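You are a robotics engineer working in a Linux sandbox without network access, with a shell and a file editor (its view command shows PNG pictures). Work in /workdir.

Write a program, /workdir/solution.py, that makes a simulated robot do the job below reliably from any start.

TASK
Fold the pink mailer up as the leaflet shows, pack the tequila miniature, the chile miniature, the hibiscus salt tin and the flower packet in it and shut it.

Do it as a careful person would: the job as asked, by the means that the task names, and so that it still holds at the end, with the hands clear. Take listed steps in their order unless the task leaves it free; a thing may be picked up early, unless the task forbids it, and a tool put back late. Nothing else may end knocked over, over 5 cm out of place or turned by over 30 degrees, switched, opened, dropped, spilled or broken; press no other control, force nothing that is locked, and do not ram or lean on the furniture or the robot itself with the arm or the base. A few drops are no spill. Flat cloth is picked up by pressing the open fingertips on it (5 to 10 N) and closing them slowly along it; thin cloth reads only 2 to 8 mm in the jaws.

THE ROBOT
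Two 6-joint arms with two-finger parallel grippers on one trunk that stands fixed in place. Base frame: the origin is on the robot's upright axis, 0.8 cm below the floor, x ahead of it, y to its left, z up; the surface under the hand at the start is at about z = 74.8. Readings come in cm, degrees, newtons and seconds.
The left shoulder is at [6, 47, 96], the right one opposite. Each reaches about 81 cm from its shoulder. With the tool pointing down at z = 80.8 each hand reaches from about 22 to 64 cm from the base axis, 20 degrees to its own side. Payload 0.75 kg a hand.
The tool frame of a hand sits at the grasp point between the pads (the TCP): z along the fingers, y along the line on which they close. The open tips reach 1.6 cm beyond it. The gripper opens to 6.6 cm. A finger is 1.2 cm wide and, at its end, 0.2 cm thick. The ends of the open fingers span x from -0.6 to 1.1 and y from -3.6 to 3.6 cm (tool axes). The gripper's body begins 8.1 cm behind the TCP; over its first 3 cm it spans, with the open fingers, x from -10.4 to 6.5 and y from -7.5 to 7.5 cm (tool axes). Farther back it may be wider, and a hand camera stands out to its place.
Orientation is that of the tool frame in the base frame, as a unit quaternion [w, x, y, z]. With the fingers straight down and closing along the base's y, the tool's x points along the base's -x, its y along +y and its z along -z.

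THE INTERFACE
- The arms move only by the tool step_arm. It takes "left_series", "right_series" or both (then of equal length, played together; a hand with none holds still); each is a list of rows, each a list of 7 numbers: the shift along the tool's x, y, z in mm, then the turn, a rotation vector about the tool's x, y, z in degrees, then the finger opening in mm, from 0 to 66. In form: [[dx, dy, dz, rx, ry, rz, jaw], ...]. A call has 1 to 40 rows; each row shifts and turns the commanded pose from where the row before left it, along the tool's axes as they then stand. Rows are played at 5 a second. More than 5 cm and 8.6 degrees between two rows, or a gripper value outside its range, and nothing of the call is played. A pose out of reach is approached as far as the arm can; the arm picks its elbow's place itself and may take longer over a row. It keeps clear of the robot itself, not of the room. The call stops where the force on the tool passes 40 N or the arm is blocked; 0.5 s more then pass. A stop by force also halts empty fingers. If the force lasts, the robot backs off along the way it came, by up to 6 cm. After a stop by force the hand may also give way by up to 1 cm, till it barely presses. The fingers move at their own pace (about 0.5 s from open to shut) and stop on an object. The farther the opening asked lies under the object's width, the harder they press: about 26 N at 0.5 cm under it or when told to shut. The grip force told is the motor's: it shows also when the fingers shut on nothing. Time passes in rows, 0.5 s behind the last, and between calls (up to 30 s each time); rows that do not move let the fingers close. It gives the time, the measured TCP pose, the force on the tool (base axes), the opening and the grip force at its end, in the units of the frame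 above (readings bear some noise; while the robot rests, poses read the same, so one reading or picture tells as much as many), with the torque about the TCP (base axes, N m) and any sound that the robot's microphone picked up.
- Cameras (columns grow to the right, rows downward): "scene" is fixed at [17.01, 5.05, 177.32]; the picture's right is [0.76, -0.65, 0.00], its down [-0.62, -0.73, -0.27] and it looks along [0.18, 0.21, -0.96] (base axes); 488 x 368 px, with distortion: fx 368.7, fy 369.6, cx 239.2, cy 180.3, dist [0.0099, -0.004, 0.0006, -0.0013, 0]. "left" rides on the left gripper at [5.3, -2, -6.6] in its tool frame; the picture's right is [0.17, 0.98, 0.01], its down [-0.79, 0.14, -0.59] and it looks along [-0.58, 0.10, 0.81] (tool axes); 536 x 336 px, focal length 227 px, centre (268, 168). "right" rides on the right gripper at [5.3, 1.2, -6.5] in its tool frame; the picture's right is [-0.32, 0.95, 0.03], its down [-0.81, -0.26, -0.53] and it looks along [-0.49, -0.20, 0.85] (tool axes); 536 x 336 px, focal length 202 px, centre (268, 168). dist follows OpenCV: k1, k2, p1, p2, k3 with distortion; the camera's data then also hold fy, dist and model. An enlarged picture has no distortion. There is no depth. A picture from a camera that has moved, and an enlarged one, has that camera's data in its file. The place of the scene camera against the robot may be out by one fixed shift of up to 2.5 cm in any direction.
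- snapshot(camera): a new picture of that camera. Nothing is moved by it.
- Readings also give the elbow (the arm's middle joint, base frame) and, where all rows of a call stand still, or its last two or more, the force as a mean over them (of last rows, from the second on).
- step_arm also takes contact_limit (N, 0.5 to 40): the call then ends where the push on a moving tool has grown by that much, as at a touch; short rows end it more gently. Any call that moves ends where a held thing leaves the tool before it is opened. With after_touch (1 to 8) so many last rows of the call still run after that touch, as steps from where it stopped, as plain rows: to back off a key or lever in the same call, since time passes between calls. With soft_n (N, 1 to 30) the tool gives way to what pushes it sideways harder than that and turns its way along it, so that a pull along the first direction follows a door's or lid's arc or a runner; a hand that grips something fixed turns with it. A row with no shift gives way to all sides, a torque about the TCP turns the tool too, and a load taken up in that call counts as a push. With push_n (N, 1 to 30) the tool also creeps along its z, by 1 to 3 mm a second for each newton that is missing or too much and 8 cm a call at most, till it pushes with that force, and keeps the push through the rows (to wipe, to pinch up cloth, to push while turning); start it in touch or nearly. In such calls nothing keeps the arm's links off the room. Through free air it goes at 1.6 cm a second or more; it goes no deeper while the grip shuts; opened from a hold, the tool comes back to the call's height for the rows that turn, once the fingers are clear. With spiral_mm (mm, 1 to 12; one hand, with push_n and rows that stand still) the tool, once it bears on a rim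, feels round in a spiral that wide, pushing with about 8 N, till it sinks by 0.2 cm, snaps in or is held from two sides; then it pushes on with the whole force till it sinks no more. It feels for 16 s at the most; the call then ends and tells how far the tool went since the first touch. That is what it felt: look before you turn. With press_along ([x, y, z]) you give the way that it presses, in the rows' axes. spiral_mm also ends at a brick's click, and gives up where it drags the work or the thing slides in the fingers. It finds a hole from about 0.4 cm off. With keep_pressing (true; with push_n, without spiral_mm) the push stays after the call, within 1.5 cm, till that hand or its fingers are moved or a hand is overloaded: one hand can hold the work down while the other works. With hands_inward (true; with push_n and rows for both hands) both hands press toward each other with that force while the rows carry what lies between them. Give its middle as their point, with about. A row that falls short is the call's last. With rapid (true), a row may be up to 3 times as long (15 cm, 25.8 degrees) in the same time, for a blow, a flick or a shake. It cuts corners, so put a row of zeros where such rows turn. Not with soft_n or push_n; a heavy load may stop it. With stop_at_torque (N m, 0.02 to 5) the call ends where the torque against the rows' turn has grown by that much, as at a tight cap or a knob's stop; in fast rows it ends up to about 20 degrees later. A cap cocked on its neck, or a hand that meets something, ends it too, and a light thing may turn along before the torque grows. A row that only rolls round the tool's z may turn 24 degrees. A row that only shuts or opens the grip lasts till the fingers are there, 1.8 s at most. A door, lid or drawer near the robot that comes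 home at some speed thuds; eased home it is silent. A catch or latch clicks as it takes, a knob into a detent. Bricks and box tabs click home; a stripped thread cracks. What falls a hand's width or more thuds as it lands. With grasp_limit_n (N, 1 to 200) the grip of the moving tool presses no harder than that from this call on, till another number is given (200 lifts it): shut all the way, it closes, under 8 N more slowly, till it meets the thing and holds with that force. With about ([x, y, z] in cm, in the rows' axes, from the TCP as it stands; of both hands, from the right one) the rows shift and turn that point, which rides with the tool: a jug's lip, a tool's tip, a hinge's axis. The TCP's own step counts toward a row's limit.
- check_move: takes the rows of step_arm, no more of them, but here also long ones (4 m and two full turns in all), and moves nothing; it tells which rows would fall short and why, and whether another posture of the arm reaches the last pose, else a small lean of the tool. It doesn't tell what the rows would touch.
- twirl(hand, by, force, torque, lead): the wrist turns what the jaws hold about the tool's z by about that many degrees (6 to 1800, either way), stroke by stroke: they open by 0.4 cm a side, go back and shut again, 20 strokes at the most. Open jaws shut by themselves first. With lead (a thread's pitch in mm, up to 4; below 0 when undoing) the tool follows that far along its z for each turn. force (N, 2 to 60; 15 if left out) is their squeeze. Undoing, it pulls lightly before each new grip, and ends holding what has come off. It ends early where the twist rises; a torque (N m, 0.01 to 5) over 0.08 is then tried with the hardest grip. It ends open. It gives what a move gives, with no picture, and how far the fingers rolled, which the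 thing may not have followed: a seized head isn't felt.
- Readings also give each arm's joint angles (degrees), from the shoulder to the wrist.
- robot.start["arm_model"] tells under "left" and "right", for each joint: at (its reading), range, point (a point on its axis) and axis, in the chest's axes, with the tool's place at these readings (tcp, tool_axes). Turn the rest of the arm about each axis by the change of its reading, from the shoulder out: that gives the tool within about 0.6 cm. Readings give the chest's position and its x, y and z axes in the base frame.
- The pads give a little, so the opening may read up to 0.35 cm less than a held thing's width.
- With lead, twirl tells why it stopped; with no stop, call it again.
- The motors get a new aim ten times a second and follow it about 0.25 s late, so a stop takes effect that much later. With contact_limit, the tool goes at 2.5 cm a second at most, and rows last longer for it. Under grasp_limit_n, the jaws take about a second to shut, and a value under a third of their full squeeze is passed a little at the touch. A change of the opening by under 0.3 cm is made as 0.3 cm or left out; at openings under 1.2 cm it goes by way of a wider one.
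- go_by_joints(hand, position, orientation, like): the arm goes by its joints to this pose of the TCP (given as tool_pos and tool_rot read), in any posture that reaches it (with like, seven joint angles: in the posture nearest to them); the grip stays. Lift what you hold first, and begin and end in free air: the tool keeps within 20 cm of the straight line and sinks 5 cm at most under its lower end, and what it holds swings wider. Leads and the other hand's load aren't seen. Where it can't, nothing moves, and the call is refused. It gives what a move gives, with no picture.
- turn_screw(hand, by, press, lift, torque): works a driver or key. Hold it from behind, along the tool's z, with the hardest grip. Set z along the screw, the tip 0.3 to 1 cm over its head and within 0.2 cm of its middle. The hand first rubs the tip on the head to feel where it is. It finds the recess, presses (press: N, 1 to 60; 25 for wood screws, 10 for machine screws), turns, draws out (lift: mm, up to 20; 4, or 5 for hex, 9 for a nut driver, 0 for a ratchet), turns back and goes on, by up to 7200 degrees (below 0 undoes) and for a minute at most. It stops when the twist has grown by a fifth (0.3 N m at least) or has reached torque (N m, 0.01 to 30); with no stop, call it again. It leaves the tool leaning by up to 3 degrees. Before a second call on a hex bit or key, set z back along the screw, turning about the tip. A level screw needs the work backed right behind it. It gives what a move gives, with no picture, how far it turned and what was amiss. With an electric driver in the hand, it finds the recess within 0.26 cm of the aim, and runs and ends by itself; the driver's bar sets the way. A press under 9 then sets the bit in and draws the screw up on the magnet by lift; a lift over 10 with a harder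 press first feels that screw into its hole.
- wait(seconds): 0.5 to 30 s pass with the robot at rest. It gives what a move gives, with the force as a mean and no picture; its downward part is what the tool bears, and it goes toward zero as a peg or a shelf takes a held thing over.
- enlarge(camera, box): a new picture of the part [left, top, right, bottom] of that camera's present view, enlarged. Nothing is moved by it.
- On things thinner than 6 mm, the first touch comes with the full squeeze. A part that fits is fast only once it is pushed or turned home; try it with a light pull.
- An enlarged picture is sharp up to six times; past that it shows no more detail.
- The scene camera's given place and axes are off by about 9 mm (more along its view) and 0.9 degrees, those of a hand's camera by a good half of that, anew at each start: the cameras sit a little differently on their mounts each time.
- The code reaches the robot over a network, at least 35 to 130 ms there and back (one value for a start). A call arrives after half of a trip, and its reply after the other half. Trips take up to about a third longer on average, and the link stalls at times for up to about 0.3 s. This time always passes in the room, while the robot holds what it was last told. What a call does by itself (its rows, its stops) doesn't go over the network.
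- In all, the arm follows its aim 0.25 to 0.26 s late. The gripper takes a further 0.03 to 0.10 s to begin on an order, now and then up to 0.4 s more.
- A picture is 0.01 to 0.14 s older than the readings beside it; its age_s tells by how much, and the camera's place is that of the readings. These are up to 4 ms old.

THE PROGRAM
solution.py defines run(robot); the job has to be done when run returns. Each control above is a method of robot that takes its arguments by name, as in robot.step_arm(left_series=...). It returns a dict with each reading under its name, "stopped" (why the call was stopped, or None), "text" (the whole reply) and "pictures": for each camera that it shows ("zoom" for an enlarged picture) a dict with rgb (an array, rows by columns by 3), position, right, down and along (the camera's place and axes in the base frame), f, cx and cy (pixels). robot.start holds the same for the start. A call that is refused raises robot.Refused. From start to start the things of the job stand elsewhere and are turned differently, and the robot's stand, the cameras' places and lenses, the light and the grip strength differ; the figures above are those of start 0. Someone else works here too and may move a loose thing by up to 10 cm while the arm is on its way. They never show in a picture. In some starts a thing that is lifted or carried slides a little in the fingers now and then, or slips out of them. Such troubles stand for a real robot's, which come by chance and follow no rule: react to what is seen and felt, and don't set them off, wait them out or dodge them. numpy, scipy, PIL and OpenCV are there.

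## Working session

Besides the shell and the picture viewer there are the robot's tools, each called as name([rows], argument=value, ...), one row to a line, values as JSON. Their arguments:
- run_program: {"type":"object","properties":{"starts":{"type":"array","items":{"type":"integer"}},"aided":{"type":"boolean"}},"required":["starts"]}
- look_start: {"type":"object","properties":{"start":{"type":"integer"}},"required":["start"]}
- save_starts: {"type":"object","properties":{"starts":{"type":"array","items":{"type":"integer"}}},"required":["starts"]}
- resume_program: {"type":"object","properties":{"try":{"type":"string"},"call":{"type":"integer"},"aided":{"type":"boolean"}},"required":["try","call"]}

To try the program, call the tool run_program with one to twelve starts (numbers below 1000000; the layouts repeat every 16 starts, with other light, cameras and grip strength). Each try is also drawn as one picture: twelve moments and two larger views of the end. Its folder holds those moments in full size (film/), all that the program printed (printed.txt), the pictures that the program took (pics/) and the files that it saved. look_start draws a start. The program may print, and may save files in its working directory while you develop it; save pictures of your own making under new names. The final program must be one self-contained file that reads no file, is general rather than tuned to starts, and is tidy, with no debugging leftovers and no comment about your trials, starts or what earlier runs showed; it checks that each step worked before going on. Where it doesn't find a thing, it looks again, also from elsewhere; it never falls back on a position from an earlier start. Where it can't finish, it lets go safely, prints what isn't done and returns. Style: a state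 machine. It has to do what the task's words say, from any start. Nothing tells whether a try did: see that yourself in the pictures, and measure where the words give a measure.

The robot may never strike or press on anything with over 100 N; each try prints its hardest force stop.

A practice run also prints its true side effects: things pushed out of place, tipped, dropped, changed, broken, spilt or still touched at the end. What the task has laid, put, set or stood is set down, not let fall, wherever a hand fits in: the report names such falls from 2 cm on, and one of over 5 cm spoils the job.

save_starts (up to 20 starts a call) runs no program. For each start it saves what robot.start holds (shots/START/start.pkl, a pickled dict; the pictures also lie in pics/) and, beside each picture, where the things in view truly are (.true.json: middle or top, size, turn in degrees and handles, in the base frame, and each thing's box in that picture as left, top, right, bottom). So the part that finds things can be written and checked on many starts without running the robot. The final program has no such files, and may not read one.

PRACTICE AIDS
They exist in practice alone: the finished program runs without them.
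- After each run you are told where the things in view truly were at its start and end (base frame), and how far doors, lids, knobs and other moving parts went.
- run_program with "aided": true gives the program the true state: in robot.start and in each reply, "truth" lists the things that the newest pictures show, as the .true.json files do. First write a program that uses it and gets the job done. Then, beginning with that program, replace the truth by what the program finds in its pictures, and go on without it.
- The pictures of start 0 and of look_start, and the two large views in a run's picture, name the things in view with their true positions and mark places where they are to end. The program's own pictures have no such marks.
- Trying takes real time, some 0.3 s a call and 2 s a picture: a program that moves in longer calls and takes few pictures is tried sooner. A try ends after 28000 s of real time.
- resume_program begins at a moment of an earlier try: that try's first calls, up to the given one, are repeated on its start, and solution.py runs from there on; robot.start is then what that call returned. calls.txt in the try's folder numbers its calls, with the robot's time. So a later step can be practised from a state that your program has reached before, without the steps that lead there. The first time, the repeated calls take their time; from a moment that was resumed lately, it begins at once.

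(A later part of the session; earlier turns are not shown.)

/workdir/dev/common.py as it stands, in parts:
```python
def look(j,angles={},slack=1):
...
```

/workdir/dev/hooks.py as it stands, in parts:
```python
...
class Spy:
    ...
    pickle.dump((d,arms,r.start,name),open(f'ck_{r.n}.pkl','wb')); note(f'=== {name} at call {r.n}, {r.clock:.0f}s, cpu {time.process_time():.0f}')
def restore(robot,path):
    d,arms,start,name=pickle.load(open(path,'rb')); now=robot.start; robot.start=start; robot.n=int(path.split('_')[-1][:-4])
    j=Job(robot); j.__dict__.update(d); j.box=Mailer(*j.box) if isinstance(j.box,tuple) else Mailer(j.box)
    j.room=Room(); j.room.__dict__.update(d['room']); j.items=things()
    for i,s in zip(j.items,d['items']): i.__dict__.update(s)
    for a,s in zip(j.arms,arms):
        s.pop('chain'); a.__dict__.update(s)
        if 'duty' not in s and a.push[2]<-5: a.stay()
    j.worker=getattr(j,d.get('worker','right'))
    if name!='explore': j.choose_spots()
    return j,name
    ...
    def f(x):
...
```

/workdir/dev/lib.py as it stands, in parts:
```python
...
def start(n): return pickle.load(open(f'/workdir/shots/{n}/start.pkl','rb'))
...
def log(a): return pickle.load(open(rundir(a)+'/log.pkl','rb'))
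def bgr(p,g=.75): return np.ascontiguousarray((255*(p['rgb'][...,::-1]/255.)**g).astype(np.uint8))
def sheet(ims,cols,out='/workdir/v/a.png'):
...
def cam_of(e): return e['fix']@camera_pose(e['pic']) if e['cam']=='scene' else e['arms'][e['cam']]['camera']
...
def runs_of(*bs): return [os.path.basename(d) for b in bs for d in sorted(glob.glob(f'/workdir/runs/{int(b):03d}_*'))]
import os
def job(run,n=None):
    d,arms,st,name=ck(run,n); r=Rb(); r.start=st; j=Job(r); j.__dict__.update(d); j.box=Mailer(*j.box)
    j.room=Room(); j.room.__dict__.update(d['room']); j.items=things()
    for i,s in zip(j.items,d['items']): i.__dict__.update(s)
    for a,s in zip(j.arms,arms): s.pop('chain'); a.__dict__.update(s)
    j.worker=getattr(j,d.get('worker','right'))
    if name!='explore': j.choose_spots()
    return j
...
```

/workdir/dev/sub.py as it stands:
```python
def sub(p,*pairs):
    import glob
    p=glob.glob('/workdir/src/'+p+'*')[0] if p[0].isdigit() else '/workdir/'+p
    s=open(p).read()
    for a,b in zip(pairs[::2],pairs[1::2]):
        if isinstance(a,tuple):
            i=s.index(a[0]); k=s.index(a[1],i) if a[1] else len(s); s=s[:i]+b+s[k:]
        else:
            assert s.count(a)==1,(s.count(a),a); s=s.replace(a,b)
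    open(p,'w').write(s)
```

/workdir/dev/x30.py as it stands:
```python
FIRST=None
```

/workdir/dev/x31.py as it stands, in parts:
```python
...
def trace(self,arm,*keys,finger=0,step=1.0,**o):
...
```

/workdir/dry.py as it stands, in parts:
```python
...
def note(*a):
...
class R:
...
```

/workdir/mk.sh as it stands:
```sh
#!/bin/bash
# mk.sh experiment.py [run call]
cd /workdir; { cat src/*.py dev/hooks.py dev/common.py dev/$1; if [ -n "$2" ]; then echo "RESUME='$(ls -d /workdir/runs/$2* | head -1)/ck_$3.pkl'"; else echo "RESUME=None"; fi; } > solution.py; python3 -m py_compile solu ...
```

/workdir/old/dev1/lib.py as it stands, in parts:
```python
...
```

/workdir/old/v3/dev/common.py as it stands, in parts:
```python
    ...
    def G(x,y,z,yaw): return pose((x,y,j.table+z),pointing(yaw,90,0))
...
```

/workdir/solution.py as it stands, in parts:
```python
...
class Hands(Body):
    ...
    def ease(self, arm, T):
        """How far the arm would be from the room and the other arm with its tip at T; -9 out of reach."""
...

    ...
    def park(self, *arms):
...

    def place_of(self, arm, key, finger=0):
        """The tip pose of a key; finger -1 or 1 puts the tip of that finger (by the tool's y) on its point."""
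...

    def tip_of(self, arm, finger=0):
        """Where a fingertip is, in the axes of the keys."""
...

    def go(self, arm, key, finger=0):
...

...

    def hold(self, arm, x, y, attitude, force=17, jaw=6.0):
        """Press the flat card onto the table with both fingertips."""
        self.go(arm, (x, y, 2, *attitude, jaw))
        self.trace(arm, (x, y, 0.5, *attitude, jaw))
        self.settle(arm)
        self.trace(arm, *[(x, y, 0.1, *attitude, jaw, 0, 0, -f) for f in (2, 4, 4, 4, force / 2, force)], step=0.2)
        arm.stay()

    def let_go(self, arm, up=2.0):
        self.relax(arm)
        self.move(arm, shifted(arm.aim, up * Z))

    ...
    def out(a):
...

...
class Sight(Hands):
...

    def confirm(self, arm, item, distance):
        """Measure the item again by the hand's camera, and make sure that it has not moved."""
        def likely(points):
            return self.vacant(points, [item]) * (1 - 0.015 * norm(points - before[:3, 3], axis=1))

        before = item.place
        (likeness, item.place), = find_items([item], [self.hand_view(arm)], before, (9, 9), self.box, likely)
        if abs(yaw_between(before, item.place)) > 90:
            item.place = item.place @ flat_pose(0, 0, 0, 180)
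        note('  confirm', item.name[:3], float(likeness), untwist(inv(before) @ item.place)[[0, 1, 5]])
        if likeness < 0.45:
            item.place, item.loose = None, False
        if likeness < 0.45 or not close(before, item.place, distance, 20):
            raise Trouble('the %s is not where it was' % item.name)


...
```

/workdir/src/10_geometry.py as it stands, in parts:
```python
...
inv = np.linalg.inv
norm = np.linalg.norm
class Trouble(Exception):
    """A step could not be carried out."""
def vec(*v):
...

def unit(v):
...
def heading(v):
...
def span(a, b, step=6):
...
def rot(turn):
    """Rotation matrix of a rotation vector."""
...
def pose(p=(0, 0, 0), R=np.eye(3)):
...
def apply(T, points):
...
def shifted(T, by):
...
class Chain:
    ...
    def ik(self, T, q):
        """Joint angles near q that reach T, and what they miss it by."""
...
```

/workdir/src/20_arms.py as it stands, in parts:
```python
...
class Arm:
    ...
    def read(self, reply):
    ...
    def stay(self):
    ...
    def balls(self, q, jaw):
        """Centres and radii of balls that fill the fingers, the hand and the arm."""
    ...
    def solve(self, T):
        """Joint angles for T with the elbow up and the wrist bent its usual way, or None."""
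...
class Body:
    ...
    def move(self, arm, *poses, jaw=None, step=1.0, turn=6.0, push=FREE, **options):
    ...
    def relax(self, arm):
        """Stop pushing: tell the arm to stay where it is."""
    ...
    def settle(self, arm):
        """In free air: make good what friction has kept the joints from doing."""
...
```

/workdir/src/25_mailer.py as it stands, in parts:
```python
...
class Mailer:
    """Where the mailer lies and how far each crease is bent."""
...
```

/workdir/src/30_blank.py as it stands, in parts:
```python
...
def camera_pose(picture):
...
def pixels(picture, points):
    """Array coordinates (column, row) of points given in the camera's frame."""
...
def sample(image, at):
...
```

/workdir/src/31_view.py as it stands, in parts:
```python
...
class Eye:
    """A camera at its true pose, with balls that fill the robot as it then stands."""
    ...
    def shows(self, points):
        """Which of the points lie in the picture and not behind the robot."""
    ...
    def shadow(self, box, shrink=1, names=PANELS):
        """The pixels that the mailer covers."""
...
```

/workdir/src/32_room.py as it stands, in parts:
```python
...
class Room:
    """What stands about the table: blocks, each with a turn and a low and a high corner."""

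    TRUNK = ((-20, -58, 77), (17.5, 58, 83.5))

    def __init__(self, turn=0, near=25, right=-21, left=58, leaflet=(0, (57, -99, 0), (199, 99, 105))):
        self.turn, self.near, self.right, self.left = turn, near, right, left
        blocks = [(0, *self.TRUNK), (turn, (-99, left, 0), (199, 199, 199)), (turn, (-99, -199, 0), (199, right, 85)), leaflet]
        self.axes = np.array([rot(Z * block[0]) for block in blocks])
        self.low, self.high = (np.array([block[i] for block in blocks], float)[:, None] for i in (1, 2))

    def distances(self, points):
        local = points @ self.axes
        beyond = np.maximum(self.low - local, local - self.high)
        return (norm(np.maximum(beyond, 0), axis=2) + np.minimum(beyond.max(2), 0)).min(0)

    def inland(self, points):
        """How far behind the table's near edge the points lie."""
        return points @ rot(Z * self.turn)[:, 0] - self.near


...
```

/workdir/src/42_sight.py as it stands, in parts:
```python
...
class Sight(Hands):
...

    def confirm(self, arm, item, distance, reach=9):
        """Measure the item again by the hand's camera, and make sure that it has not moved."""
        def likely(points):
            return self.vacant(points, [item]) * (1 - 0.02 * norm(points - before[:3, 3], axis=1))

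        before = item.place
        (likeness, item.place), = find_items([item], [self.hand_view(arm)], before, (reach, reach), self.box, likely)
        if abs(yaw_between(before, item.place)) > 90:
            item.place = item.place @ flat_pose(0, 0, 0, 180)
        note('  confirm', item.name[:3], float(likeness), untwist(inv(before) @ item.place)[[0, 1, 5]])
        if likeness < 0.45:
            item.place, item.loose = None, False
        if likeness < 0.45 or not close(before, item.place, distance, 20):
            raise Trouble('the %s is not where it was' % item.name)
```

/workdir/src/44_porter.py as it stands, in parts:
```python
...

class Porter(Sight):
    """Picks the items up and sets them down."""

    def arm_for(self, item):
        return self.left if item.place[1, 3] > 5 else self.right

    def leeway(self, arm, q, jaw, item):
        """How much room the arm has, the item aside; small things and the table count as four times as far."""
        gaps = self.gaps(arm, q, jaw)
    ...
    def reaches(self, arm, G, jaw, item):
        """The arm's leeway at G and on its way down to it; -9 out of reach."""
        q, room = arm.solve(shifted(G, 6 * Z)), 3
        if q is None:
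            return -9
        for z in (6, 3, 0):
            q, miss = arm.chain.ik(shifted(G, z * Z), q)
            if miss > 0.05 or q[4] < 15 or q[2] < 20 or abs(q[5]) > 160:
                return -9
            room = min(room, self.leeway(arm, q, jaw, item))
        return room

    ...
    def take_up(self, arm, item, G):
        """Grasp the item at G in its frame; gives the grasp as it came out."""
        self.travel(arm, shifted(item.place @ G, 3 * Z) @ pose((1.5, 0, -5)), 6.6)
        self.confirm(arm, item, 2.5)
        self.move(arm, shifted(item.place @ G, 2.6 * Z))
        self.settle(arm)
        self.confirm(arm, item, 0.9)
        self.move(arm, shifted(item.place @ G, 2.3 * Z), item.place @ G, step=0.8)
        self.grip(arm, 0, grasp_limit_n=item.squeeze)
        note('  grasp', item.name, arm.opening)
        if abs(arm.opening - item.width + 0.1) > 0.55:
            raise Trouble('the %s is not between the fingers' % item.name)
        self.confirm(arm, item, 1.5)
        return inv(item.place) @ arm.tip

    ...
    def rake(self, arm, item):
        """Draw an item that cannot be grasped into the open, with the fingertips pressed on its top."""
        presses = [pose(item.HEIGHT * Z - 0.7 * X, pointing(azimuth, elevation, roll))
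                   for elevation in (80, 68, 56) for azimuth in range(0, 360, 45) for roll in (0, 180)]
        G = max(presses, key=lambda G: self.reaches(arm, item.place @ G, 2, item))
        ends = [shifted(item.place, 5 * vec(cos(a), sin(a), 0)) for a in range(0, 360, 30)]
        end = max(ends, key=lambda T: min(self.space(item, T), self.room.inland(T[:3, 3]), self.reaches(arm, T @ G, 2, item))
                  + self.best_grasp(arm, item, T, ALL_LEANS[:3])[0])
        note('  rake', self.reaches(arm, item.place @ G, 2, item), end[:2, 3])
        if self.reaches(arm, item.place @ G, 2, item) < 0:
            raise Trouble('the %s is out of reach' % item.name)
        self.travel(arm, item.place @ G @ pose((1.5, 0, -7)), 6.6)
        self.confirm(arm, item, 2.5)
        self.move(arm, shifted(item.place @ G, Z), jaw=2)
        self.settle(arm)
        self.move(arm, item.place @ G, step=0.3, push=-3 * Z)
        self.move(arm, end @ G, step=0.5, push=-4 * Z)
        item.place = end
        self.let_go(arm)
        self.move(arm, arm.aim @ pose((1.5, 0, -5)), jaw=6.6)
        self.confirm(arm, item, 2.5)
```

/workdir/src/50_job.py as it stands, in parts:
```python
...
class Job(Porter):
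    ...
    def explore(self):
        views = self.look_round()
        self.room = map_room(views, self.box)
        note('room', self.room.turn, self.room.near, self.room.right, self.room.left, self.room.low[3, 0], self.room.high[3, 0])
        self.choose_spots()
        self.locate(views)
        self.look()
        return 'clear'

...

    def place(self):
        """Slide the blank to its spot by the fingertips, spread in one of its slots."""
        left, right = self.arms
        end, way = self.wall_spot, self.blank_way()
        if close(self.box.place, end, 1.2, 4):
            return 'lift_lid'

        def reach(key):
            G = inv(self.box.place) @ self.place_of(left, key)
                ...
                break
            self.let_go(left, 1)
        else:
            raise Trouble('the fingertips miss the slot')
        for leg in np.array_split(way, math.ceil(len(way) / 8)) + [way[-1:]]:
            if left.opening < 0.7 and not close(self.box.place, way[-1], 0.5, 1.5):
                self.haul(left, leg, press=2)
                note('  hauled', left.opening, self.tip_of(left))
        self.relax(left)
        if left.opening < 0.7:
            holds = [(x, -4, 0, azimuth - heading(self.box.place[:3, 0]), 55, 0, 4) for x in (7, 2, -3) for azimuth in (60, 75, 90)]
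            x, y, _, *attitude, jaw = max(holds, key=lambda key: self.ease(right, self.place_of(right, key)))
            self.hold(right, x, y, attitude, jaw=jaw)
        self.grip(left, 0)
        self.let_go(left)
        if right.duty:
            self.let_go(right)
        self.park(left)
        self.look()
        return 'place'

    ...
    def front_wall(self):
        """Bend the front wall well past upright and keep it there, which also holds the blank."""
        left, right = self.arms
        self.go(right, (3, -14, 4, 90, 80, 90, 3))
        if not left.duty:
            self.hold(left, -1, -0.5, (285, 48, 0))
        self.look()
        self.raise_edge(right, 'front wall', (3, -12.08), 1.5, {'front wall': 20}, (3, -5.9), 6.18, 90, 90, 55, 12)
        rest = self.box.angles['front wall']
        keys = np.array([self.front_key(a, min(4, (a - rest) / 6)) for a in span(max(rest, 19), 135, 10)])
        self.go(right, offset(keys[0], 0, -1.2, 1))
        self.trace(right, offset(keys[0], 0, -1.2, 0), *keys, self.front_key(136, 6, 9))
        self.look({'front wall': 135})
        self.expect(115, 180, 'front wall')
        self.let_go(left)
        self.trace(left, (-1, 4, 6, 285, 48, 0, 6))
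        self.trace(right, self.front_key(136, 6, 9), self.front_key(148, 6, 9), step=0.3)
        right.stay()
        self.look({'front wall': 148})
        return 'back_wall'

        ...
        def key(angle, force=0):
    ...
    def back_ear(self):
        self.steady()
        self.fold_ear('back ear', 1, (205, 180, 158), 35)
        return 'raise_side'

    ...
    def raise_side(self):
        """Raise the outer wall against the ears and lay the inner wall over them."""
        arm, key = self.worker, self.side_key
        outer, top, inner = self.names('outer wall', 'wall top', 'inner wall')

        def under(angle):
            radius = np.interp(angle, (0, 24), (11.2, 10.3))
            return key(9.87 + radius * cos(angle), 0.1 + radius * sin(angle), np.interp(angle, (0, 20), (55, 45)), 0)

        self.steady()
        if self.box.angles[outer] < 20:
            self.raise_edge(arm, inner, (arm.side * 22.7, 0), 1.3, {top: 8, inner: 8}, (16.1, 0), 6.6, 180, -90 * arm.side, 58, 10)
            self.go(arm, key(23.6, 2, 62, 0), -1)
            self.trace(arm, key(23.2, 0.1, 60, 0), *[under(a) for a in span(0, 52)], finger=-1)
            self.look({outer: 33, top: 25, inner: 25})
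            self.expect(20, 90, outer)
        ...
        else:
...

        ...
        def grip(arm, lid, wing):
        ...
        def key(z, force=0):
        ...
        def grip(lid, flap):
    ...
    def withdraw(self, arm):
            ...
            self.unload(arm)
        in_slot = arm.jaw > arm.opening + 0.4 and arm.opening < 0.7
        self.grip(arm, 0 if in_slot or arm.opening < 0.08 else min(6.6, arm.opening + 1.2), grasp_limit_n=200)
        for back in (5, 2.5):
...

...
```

View /workdir/runs/074_start4/film.png

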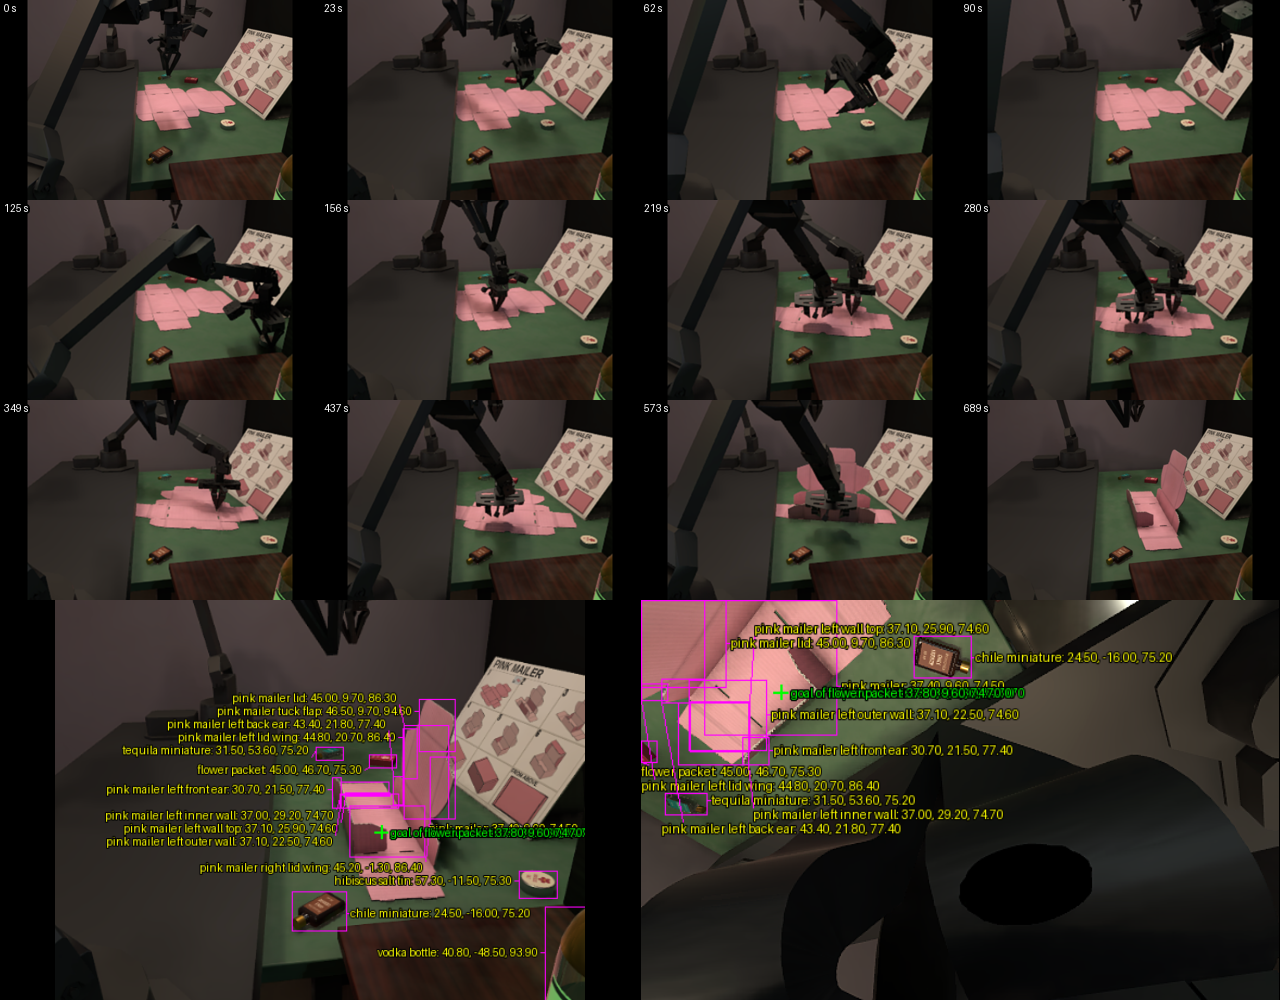

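```bash
cd /workdir && cat > /tmp/a.py <<'E'
exec(open('/workdir/dev/lib.py').read())
r='074_start4'; j=job(r); W=np.array([[58,-22,75],[58,-22,85],[52,-21,98]],float)
p=j.robot.start['pictures']['scene']; im=bgr(p,.45)
for x in pixels(p,apply(inv(j.scene_fix@camera_pose(p)),W)): cv2.circle(im,x.astype(int),5,(0,255,255),1)
ims=[cv2.resize(im,(450,282))]; u0=0; print(p['position'])
for e in log(r):
    if e['cam']=='scene': continue
    p=apply(inv(cam_of(e)),W); u=pixels(e['pic'],p)
    if (p[:2,2]>3).all() and (u[0]>10).all() and (u[0]<(526,200)).all() and abs(u-u0).max()>25:
        im=bgr(e['pic'],.45); u0=u
        for x in u: cv2.circle(im,x.clip(-1e3,1e3).astype(int),5,(0,255,255),1)
        ims.append(cv2.resize(im,(450,282)))
print(len(ims)); sheet(ims[:9],3)
E
python3 /tmp/a.py
```

```text
[ 21.   -67.56 115.28]
10
```

View /workdir/v/a.png

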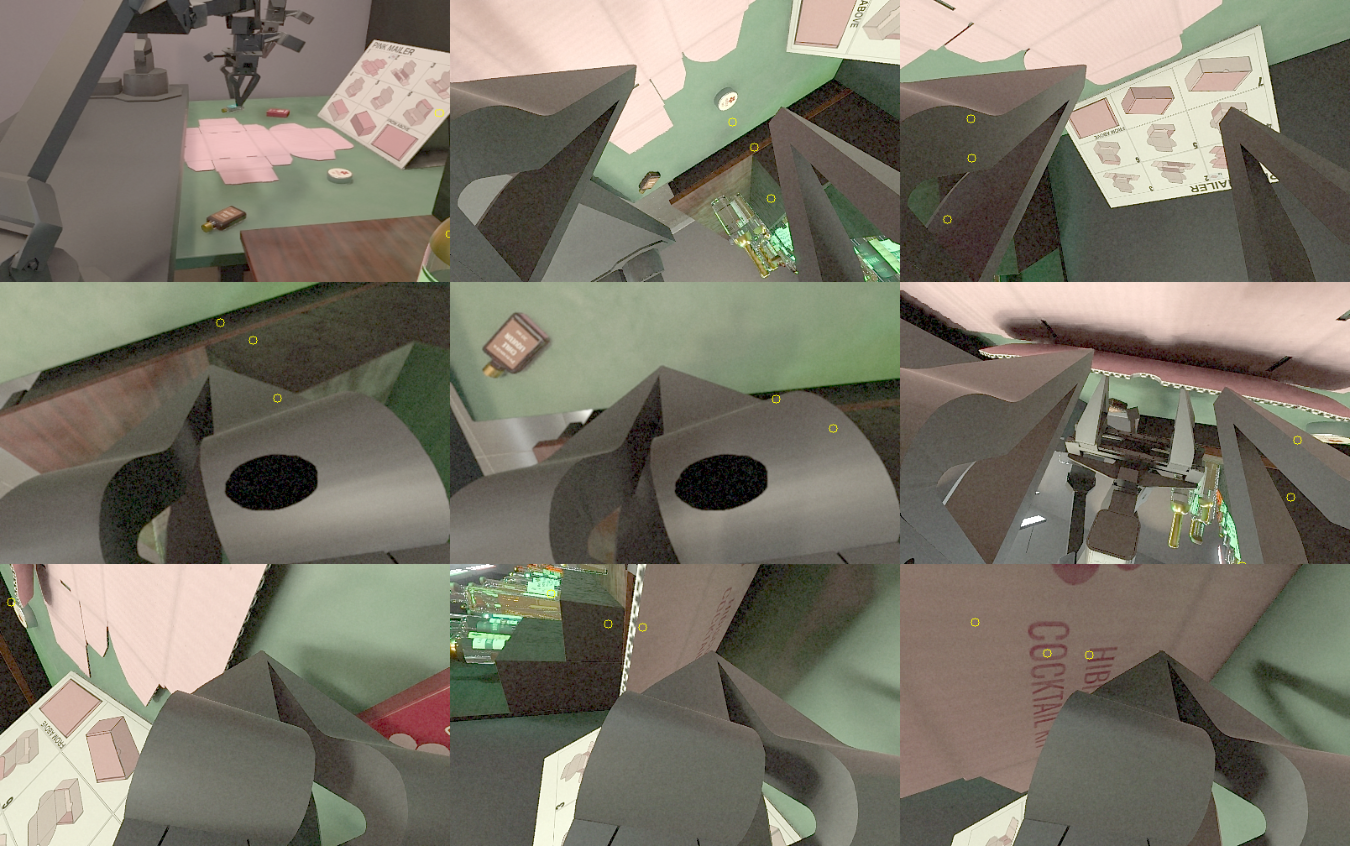

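```bash
cd /workdir && cat > /tmp/a.py <<'E'
exec(open('/workdir/dev/lib.py').read())
ims=[]
for r in ('074_start4','074_start16','074_start18','074_start21','074_start8','072_start7'):
    j=job(r); R=j.room; print(r,R.turn,vec(R.near,R.right,R.left,j.table),R.low[3,0],R.high[3,0,1].round())
    xs,zs=np.arange(20,90,.16),np.arange(115,70,-.16); G=np.stack([xs[None]+0*zs[:,None],np.full((len(zs),len(xs)),R.right-1),zs[:,None]+0*xs[None]],-1)@rot(Z*R.turn).T
    opts=[]
    for e in log(r)[18:]:
        if e['cam']=='scene' or e['fix'] is None: continue
        B=[a.balls(e['arms'][a.hand]['q'],e['arms'][a.hand]['opening']) for a in j.arms]
        v=Eye(e['pic'],cam_of(e),np.vstack([b[0] for b in B]),np.concatenate([b[1] for b in B])); g=G[60:220:10,150:330:10]
        s=v.shows(g)&(sample(v.shadow(Mailer(*e['box'])),v.pixels(g))==0); d=g.mean((0,1))-v.origin
        opts.append((s.mean()*abs(unit(d)[1])/norm(d)**.3,v))
    opts.sort(key=lambda o:-o[0]); ch=[]
    for s,v in opts:
        if all(norm(v.origin-o.origin)>9 for o in ch) and len(ch)<3:
            ch.append(v); im=sample(bgr(v.picture,.42),v.pixels(G))
            for x in range(30,90,10): cv2.putText(im,f'|{x}',(int((x-20)/.16)-2,275),0,.4,(0,255,255))
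            for z in range(80,115,10): cv2.putText(im,f'_{z}',(0,int((115-z)/.16)),0,.4,(0,255,255))
            cv2.putText(im,f'{r} {v.origin.round()}',(40,14),0,.45,(0,255,255)); ims.append(im)
sheet(ims,3)
E
python3 /tmp/a.py
```

```text
074_start4 4.5 [ 15.75 -25.57  66.82  74.33] [62.05 -3.7   0.  ] 34.0
074_start16 0.0 [ 17.1  -29.5   63.07  74.58] [62.63 -7.3   0.  ] 36.0
074_start18 0.0 [ 17.6  -30.    63.    74.83] [63.06  3.52  0.  ] 46.0
074_start21 -3.5 [ 17.04 -32.49  60.54  74.13] [63.92  1.9   0.  ] 40.0
074_start8 -5.5 [ 18.94 -24.85  67.93  74.29] [67.55 -2.14  0.  ] 40.0
072_start7 0.0 [ 17.6  -27.5   64.5   73.89] [63.83  0.51  0.  ] 42.0
```

View /workdir/v/a.png

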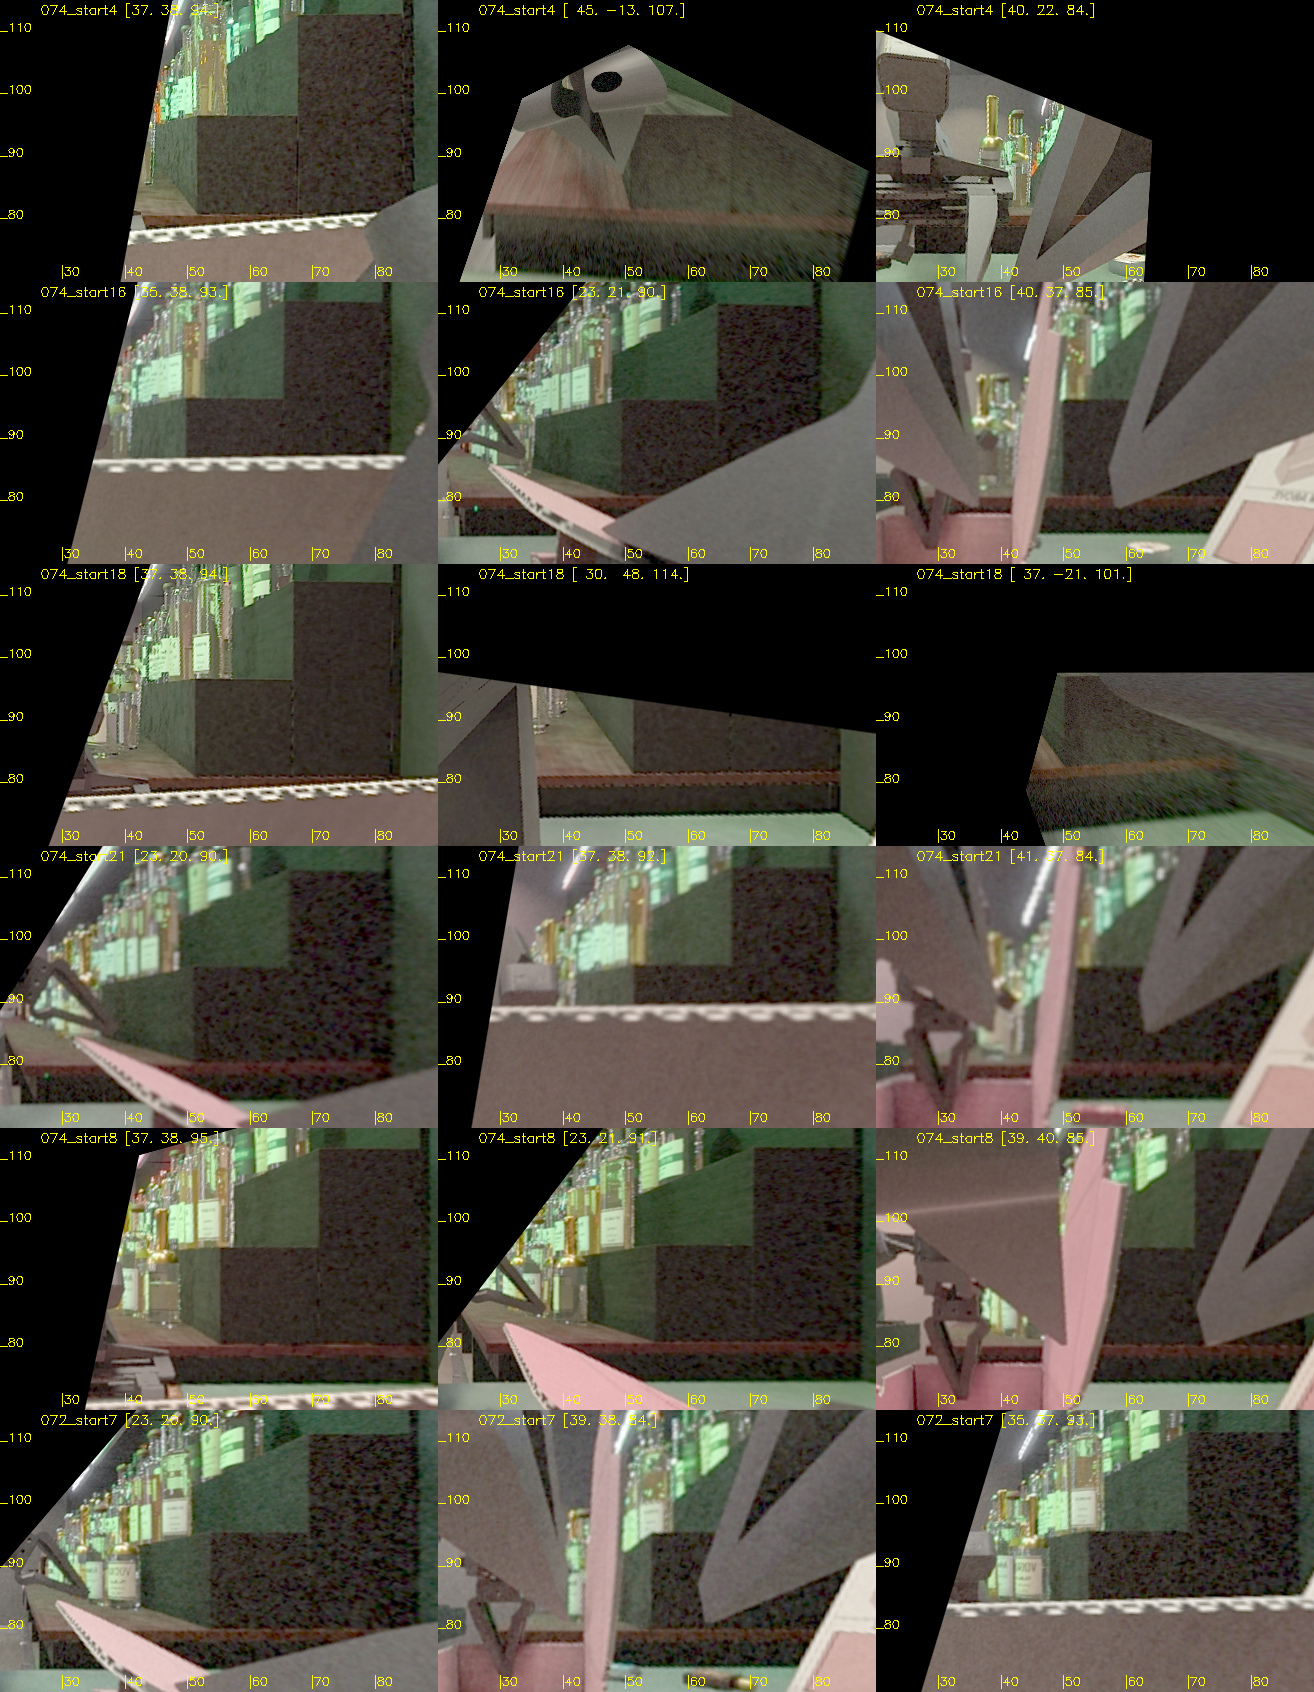

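```bash
cd /workdir && cat dry.py; grep -h "^room" runs/0[67]*/out.txt | sort -u | wc -l; for d in runs/06[4-9]* runs/07*; do grep -H "^room" $d/out.txt 2>/dev/null; done | sed 's/runs.//;s/.out.txt:room//' | cut -c1-90; cat > /tmp/a.py <<'E'
exec(open('/workdir/dev/lib.py').read())
for r in runs_of(72,74):
    j=job(r); R=j.room; T={}
    for e in log(r): T.update(e['truth'])
    B=sorted([((np.array(t['centre'])@rot(Z*R.turn)-[0,R.right,0]).round().tolist(),np.round(t['size']).tolist()) for n,t in T.items() if 'centre' in t and t['centre'][1]<-28 and 'size' in t],key=lambda b:-b[0][1]+.6*b[0][0])
    print(r,B[:3])
E
python3 /tmp/a.py
```

```text
#!/usr/bin/env python3
# dry run of solution.py from its checkpoint, no physics: prints clearances per call
import sys,types
src=open('/workdir/solution.py').read(); exec(src)
QUIET='-q' in sys.argv
def note(*a):
    if '-n' in sys.argv: print('   ',*a)
def peek(*a,**k): pass
see_truth=state=peek
def keep(j,name): print('==',name)
DRY=True
class R:
    Refused=KeyError
    start={}; n=0; clock=0; fresh={}; truth={}; tag=''
    def wait(s,**k): pass
    def snapshot(s,**k): pass
def part(i): return 'tip' if i<24 and i%6<2 else 'fing' if i<24 else 'rail' if i<34 else 'brkt' if i<37 else 'motor' if i<39 else 'cam' if i<41 else 'arm'
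def play(self,plan,**o):
    f=sys._getframe(1); who=f.f_code.co_name
    while f.f_code.co_name in('trace','move','travel','go','grip','park'): f=f.f_back
    for arm,rows in plan.items():
        G=[self.gaps(arm,q,jw) for q,jw,_ in rows]; Q=np.array([r[0] for r in rows]); msg=[]
        for k in G[0]:
            g=np.array([x[k] for x in G])
            if k in('mailer','table') and who not in('travel','park'): g[:,[i for i in range(24) if i%6<(2 if k=='table' else 4)]]=9
            r,i=np.unravel_index(g.argmin(),g.shape)
            if g[r,i]<(.3 if k=='table' else -.5 if part(i) in('fing','tip') else 1): msg.append(f'{k}:{part(i)} {g[r,i]:.1f}@{r}')
        if abs(Q[:,4]).min()<14: msg.append(f'q5 {abs(Q[:,4]).min():.0f}')
        if Q[:,2].min()<35: msg.append(f'elbow {Q[:,2].min():.0f}')
        R.clock+=.6+.2*len(rows)
        if msg or not QUIET: print(f'{f.f_code.co_name}:{f.f_lineno} {who} {arm.hand[0]} n={len(rows)}',Q[-1].round().astype(int),*msg)
        self.heard+='click'; arm.goal,arm.jaw,arm.push=rows[-1]; arm.q=arm.goal-arm.offset; arm.lim=o.get('grasp_limit_n',getattr(arm,'lim',200)); arm.opening=arm.jaw if arm.jaw>1.35 else .2 if arm.lim>99 else 4.3
Body.play=play; Body.wait=lambda s,t:0; Job.expect=Job.confirm=lambda *a:0
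j,name=restore(R(),RESUME); experiment(j,name); print('time',R.clock,'cpu',time.process_time())
19
065_start1 1.0 17.27 -23.72 68.86 [65.7  0.   0. ] [199.   43.5 105. ]
065_start14 0.0 17.6 -28.0 64.0 [65.05 -4.21  0.  ] [199.   39.3 105. ]
065_start3 -1.5 20.68 -30.77 61.41 [ 69.18 -13.78   0.  ] [199.    29.72 105.  ]
066_start1 1.0 17.29 -23.71 68.83 [65.7 -0.5  0. ] [199.   43.5 105. ]
066_start14 0.0 17.6 -28.0 64.0 [65.05 -4.21  0.  ] [199.   39.3 105. ]
066_start3 -1.5 20.7 -30.7 61.4 [ 69.18 -13.78   0.  ] [199.    29.72 105.  ]
066_start5 -3.0 17.08 -32.31 60.28 [63.57  0.91  0.  ] [199.    40.18 105.  ]
072_start0 0.0 17.1 -29.5 63.0 [62.54 -7.8   0.  ] [199.    36.21 105.  ]
072_start1 1.0 17.25 -23.68 68.96 [66.04 -1.66  0.  ] [199.    41.85 105.  ]
072_start2 0.0 17.6 -30.0 63.0 [63.19  1.97  0.  ] [199.    45.54 105.  ]
072_start3 -1.5 20.69 -30.67 61.41 [ 69.17 -13.78   0.  ] [199.    29.72 105.  ]
072_start5 -3.0 17.06 -32.18 60.2 [63.56  0.91  0.  ] [199.    40.18 105.  ]
072_start7 0.0 17.6 -27.5 64.5 [63.83  0.51  0.  ] [199.    42.08 105.  ]
074_start16 0.0 17.1 -29.5 63.07 [62.63 -7.3   0.  ] [199.    36.21 105.  ]
074_start17 1.0 17.1 -23.61 68.85 [66.2  -2.25  0.  ] [199.    41.27 105.  ]
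074_start18 0.0 17.6 -30.0 63.0 [63.06  3.52  0.  ] [199.    46.13 105.  ]
074_start21 -3.5 17.04 -32.49 60.54 [63.92  1.9   0.  ] [199.    39.62 105.  ]
074_start4 4.5 15.75 -25.57 66.82 [62.05 -3.7   0.  ] [199.    34.08 105.  ]
074_start6 -2.5 18.07 -31.73 61.93 [67.2 -5.5  0. ] [199.  38. 105.]
074_start8 -5.5 18.94 -24.85 67.93 [67.55 -2.14  0.  ] [199.    40.47 105.  ]
072_start0 []
072_start1 [([60.0, -20.0, 113.0], [6.0, 6.0, 32.0]), ([50.0, -27.0, 94.0], [7.0, 7.0, 27.0])]
072_start2 [([37.0, -25.0, 93.0], [7.0, 7.0, 25.0])]
072_start3 [([51.0, -23.0, 93.0], [7.0, 7.0, 27.0])]
072_start5 []
072_start7 [([49.0, -27.0, 92.0], [7.0, 7.0, 24.0])]
074_start16 []
074_start17 [([50.0, -27.0, 94.0], [7.0, 7.0, 27.0])]
074_start18 [([37.0, -25.0, 93.0], [7.0, 7.0, 25.0])]
074_start21 []
074_start4 [([37.0, -26.0, 94.0], [7.0, 7.0, 27.0])]
074_start6 []
074_start8 [([50.0, -23.0, 92.0], [7.0, 7.0, 24.0])]
```

```bash
cd /workdir && mkdir -p old/v5 && cp src/* old/v5/ && python3 - <<'E'
exec(open('dev/sub.py').read())
sub('32',"""        blocks = [(0, *self.TRUNK), (turn, (-99, left, 0), (199, 199, 199)), (turn, (-99, -199, 0), (199, right, 85)), leaflet]
""","""        blocks = [(0, *self.TRUNK), (turn, (-99, left, 0), (199, 199, 199)), leaflet]
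        blocks += [(turn, (x, -199, 0), (199, right - back, top)) for x, back, top in self.BAR]
""","""    TRUNK = ((-20, -58, 77), (17.5, 58, 83.5))
""","""    TRUNK = ((-20, -58, 77), (17.5, 58, 83.5))
    # The back bar on the right, with its steps and bottles: (from x, how far from the table's end, top).
    BAR = ((-99, 0, 83), (49, 0, 98), (64, 0, 140), (52, 9, 135), (32, 17, 112))
""")
sub('50',"self.room.low[3, 0], self.room.high[3, 0]","self.room.low[2, 0], self.room.high[2, 0]","(205, 180, 158)","(178, 170, 158)",
("        self.relax(left)\n        if left.opening < 0.7:\n","        self.park(left)\n        self.look()\n        return 'place'"),"        self.leave_slot()\n",
"    def place(self):",'''    def leave_slot(self):
        """Rock the left fingertips out of the slot while the right hand holds the blank down beside it."""
        left, right = self.arms
        self.relax(left)
        T = left.aim
        if left.opening < 0.7 and not right.duty:
            holds = [(x, y, 0, azimuth - heading(self.box.place[:3, 0]), elevation, 0, 3)
                     for x in range(-7, 8, 2) for y in (-4, -1, 2) for azimuth in (55, 75, 95) for elevation in (55, 42)]
            x, y, _, *attitude, jaw = max(holds, key=lambda key: 9 * min(1.5, self.ease(right, self.place_of(right, key)))
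                                          - norm((self.place_of(right, key) - T)[:2, 3]))
            note('  hold', x, y, attitude, self.ease(right, self.place_of(right, (x, y, 0, *attitude, jaw))))
            self.hold(right, x, y, attitude, 22, jaw)
        away = np.sign((right.aim @ pose(-11 * Z) - T)[:3, 3] @ T[:3, 0])
        for _ in range(3):
            self.grip(left, 0)
            self.move(left, *[shifted(T, up * Z) @ pose(R=rot(Y * away * lean)) for up, lean in ((0.3, 22), (0.6, 0), (1, 22), (1.6, 10))], turn=4)
            self.grip(left, 1.3)
            note('  out', left.opening, self.tip_of(left))
            if left.opening > 0.9:
                break
        else:
            raise Trouble('the fingertips stick in the slot')
        self.let_go(left)
        if right.duty:
            self.let_go(right)

    def place(self):''',
"""            self.go(arm, key(23.6, 2, 62, 0), -1)
            self.trace(arm, key(23.2, 0.1, 60, 0), *[under(a) for a in span(0, 52)], finger=-1)
""","""            self.go(arm, key(24.4, 2, 62, 0), -1)
            self.trace(arm, key(24.2, 0.2, 62, 0), finger=-1, step=0.5)
            self.settle(arm)
            self.trace(arm, key(24.2, 0.2, 62, 0), *[under(a) for a in span(0, 52)], finger=-1)
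""",
"self.hold(left, -1, -0.5, (285, 48, 0))","self.hold(left, -2, -0.5, (285, 48, 0), 24, brace=6)",
"6.18, 90, 90, 55, 12)","6.18, 90, 90, 55, 17)",
"""        in_slot = arm.jaw > arm.opening + 0.4 and arm.opening < 0.7
        self.grip(arm, 0 if in_slot or arm.opening < 0.08""","""        if arm is self.left and arm.jaw > arm.opening + 0.4 and arm.opening < 0.7:
            self.leave_slot()
        self.grip(arm, 0 if arm.opening < 0.08""")
sub('40',("    def hold(self","    def let_go"),'''    def hold(self, arm, x, y, attitude, force=17, jaw=6.0, brace=0):
        """Press the flat card onto the table with both fingertips, braced against a push from its front."""
        self.go(arm, (x, y, 2, *attitude, jaw))
        self.trace(arm, (x, y, 0.5, *attitude, jaw))
        self.settle(arm)
        pushes = [(0, -2), (0, -4), (0, -4), (0, -4), (0, -force / 2), (0, -force), (-brace, -force)]
        self.trace(arm, *[(x, y, 0.1, *attitude, jaw, 0, *push) for push in pushes], step=0.2)
        arm.stay()

''')
sub('42',"def confirm(self, arm, item, distance):","def confirm(self, arm, item, distance, reach=9):","before, (9, 9), self.box","before, (reach, reach), self.box","1 - 0.015 *","1 - 0.02 *")
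sub('44',"self.confirm(arm, item, 1.5)","self.confirm(arm, item, 1.5, reach=2)",
"arm.solve(shifted(G, 6 * Z)), 3","arm.solve(lookout(G)), 3",
"""        for z in (6, 3, 0):
            q, miss = arm.chain.ik(shifted(G, z * Z), q)""","""        for T in (lookout(G), shifted(G, 5 * Z), shifted(G, 2.5 * Z), G):
            q, miss = arm.chain.ik(T, q)""",
"shifted(item.place @ G, 3 * Z) @ pose((1.5, 0, -5)), 6.6)","lookout(item.place @ G), 6.6)",
"item.place @ G @ pose((1.5, 0, -7)), 6.6)","lookout(item.place @ G), 6.6)",
"""        self.let_go(arm)
        self.move(arm, arm.aim @ pose((1.5, 0, -5)), jaw=6.6)""","""        self.let_go(arm)
        self.move(arm, lookout(end @ G), jaw=6.6)""",
"class Porter(",'''def lookout(G):
    """Where a hand stops to look before it goes down to G."""
    return shifted(G, 3 * Z) @ pose((1.5, 0, -5))


class Porter(''')
sub('dev/hooks.py',"j.room=Room(); j.room.__dict__.update(d['room']); j.items","j.room=old_room(d['room']); j.items","def restore(","def old_room(d):\n    i=3 if len(d['low'])==4 else 2\n    return Room(d['turn'],d['near'],d['right'],d['left'],(heading(d['axes'][i][:,0]),d['low'][i,0],d['high'][i,0]))\ndef restore(")
sub('dev/lib.py',"j.room=Room(); j.room.__dict__.update(d['room']); j.items","j.room=old_room(d['room']); j.items","def job(","def old_room(d):\n    i=3 if len(d['low'])==4 else 2\n    return Room(d['turn'],d['near'],d['right'],d['left'],(heading(d['axes'][i][:,0]),d['low'][i,0],d['high'][i,0]))\ndef job(")
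sub('dry.py',"arm.opening=arm.jaw if arm.jaw>1.35 else","arm.opening=arm.jaw if arm.jaw>1.35 or f.f_code.co_name=='leave_slot' else")
E
for s in 4 17 6; do c=$(grep -m1 "=== clear" runs/074_start$s/out.txt | awk '{print $5}' | tr -d ,); echo "## $s"; ./mk.sh x30.py 074_start$s $c; ./dry.py -q -n | grep -E "room|hand:|TROU|Err|time|hold|aside|rake" | cut -c1-150; done
```

```text
## 4
    aside hibiscus salt tin [47.6 -0.1  0. ] 2.9857142857142858
## 17
    aside tequila miniature [  36.32  -14.11 -171.  ] 2.92769322586149
## 6
    aside hibiscus salt tin [55.8 29.8  0. ] 3.0Traceback (most recent call last):
  File "/workdir/./dry.py", line 34, in <module>
    j,name=restore(R(),RESUME); experiment(j,name); print('time',R.clock,'cpu',time.process_time())
                                ~~~~~~~~~~^^^^^^^^
  File "<string>", line 2041, in experiment
  File "<string>", line 1913, in work
  File "<string>", line 1449, in clear
  File "<string>", line 1332, in set_aside
  File "<string>", line 1255, in take_up
TypeError: <lambda>() got an unexpected keyword argument 'reach'
Traceback (most recent call last):
  File "/workdir/./dry.py", line 34, in <module>
    j,name=restore(R(),RESUME); experiment(j,name); print('time',R.clock,'cpu',time.process_time())
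                                ~~~~~~~~~~^^^^^^^^
  File "<string>", line 2041, in experiment
  File "<string>", line 1913, in work
  File "<string>", line 1449, in clear
  File "<string>", line 1332, in set_aside
  File "<string>", line 1255, in take_up
TypeError: <lambda>() got an unexpected keyword argument 'reach'
Traceback (most recent call last):
  File "/workdir/./dry.py", line 34, in <module>
    j,name=restore(R(),RESUME); experiment(j,name); print('time',R.clock,'cpu',time.process_time())
                                ~~~~~~~~~~^^^^^^^^
  File "<string>", line 2041, in experiment
  File "<string>", line 1913, in work
  File "<string>", line 1449, in clear
  File "<string>", line 1332, in set_aside
  File "<string>", line 1255, in take_up
TypeError: <lambda>() got an unexpected keyword argument 'reach'
```

```bash
cd /workdir && sed -i 's/Job.confirm=lambda \*a:0/Job.confirm=lambda *a,**k:0/' dry.py; cat > dryall.sh <<'E'
#!/bin/bash
# dryall.sh state pattern runs...
cd /workdir; st=$1; pat=$2; shift 2
for s in "$@"; do c=$(grep -m1 "=== $st" runs/$s/out.txt | awk '{print $5}' | tr -d ,); echo "## $s"; ./mk.sh x30.py $s $c; ./dry.py -q -n 2>&1 | grep -E "$pat" | cut -c1-150; done
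E
chmod +x dryall.sh; sed -i 's#ls -d /workdir/runs/$2\* | head -1#ls -d /workdir/runs/$2 /workdir/runs/$2* 2>/dev/null | head -1#' mk.sh; ./dryall.sh clear "room|hand:|TROU|Err|time|hold|aside|rake|ear" 074_start4 074_start17 074_start6
```

```text
## 074_start4
    aside hibiscus salt tin [47.6 -0.1  0. ] 2.9857142857142858
== clear
      hold 7 -1 [66.99999999999999, 42, 0] 2.386120001494702
hold:994 travel r n=48 [  56   47   87 -155    2  155] q5 2
hold:995 trace r n=2 [  56   49   86 -166    3  166] q5 3
hold:998 trace r n=9 [  56   50   86 -167    4  168] q5 4
hold:994 travel r n=15 [ 57  47  80  25  22 -37] q5 4
== front_ear
fold_ear:1630 trace r n=17 [ 57  37 101  71  14 -87] q5 14
fold_ear:1632 trace r n=9 [  49   31  113   88   20 -114] q5 14
== back_ear
raise_side:1691 travel r n=14 [ 39  25 120  55  26 -99] room:cam -1.0@12
raise_side:1692 trace r n=4 [  39   28  120   60   25 -105] room:cam -1.8@3
raise_side:1694 trace r n=23 [  43   24  116   79   32 -115] room:cam -1.8@0
== front_ear
== back_ear
pack: there is no clear way for the hibiscus salt tin
    TROUBLE pack there is no clear way for the hibiscus salt tin
pack: there is no clear way for the hibiscus salt tin
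    TROUBLE pack there is no clear way for the hibiscus salt tin
pack: there is no clear way for the hibiscus salt tin
    TROUBLE pack there is no clear way for the hibiscus salt tin
pack: there is no clear way for the hibiscus salt tin
    TROUBLE pack there is no clear way for the hibiscus salt tin
pack: there is no clear way for the hibiscus salt tin
    TROUBLE pack there is no clear way for the hibiscus salt tin
pack: there is no clear way for the hibiscus salt tin
    TROUBLE pack there is no clear way for the hibiscus salt tin
pack: there is no clear way for the hibiscus salt tin
    TROUBLE pack there is no clear way for the hibiscus salt tin
pack: there is no clear way for the hibiscus salt tin
    TROUBLE pack there is no clear way for the hibiscus salt tin
pack: there is no clear way for the hibiscus salt tin
    TROUBLE pack there is no clear way for the hibiscus salt tin
pack: there is no clear way for the hibiscus salt tin
    TROUBLE pack there is no clear way for the hibiscus salt tin
time 605.7999999999993 cpu 111.145130299
## 074_start17
    aside tequila miniature [  36.32  -14.11 -171.  ] 2.92769322586149
set_down:1294 move r n=4 [ 64  32 104  -8  54 -29] room:rail 0.9@3
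set_down:1299 grip r n=2 [ 64  32 104  -8  54 -29] room:rail 0.9@0
== clear
    aside chile miniature [42.7  0.9 92. ] 2.9857142857142858
== clear
      hold 7 -1 [67.0, 42, 0] 2.3850946267641673
hold:994 travel r n=47 [  56   46   87 -142    1  143] q5 1
hold:995 trace r n=2 [  56   48   86 -162    3  163] q5 2
hold:998 trace r n=9 [  56   49   86 -164    3  165] q5 3
hold:994 travel r n=14 [ 57  46  80  25  22 -36] q5 4
== front_ear
== back_ear
raise_side:1691 travel r n=16 [ 41  26 117  51  27 -93] room:cam 0.6@14
raise_side:1692 trace r n=4 [ 42  29 117  56  25 -98] room:cam -0.3@3
raise_side:1694 trace r n=23 [  45   25  112   76   31 -110] room:cam -0.3@0
== front_ear
== back_ear
time 613.1999999999996 cpu 22.005537824
## 074_start6
    aside hibiscus salt tin [55.8 29.8  0. ] 3.0
== clear
    aside flower packet [ 49.9   -9.23 -71.  ] 2.857142857142857
== clear
      hold 3 -1 [67.00000000000001, 42, 0] 2.5174519941763327
hold:994 travel r n=30 [  61   45   91 -130    6  134] q5 6
hold:995 trace r n=2 [  61   47   90 -140    7  144] q5 6
hold:998 trace r n=9 [  61   48   90 -142    7  147] q5 7
hold:994 travel r n=12 [ 57  46  80  25  22 -37] q5 7
== front_ear
fold_ear:1630 trace r n=17 [ 57  36 103  74  14 -91] q5 14
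fold_ear:1632 trace r n=9 [  48   30  115   89   21 -116] q5 14
== back_ear
== front_ear
== back_ear
unpinch:1024 move l n=4 [ 81  24 124 -80  60 142] room:cam 1.0@2
time 604.5999999999998 cpu 21.387123304
```

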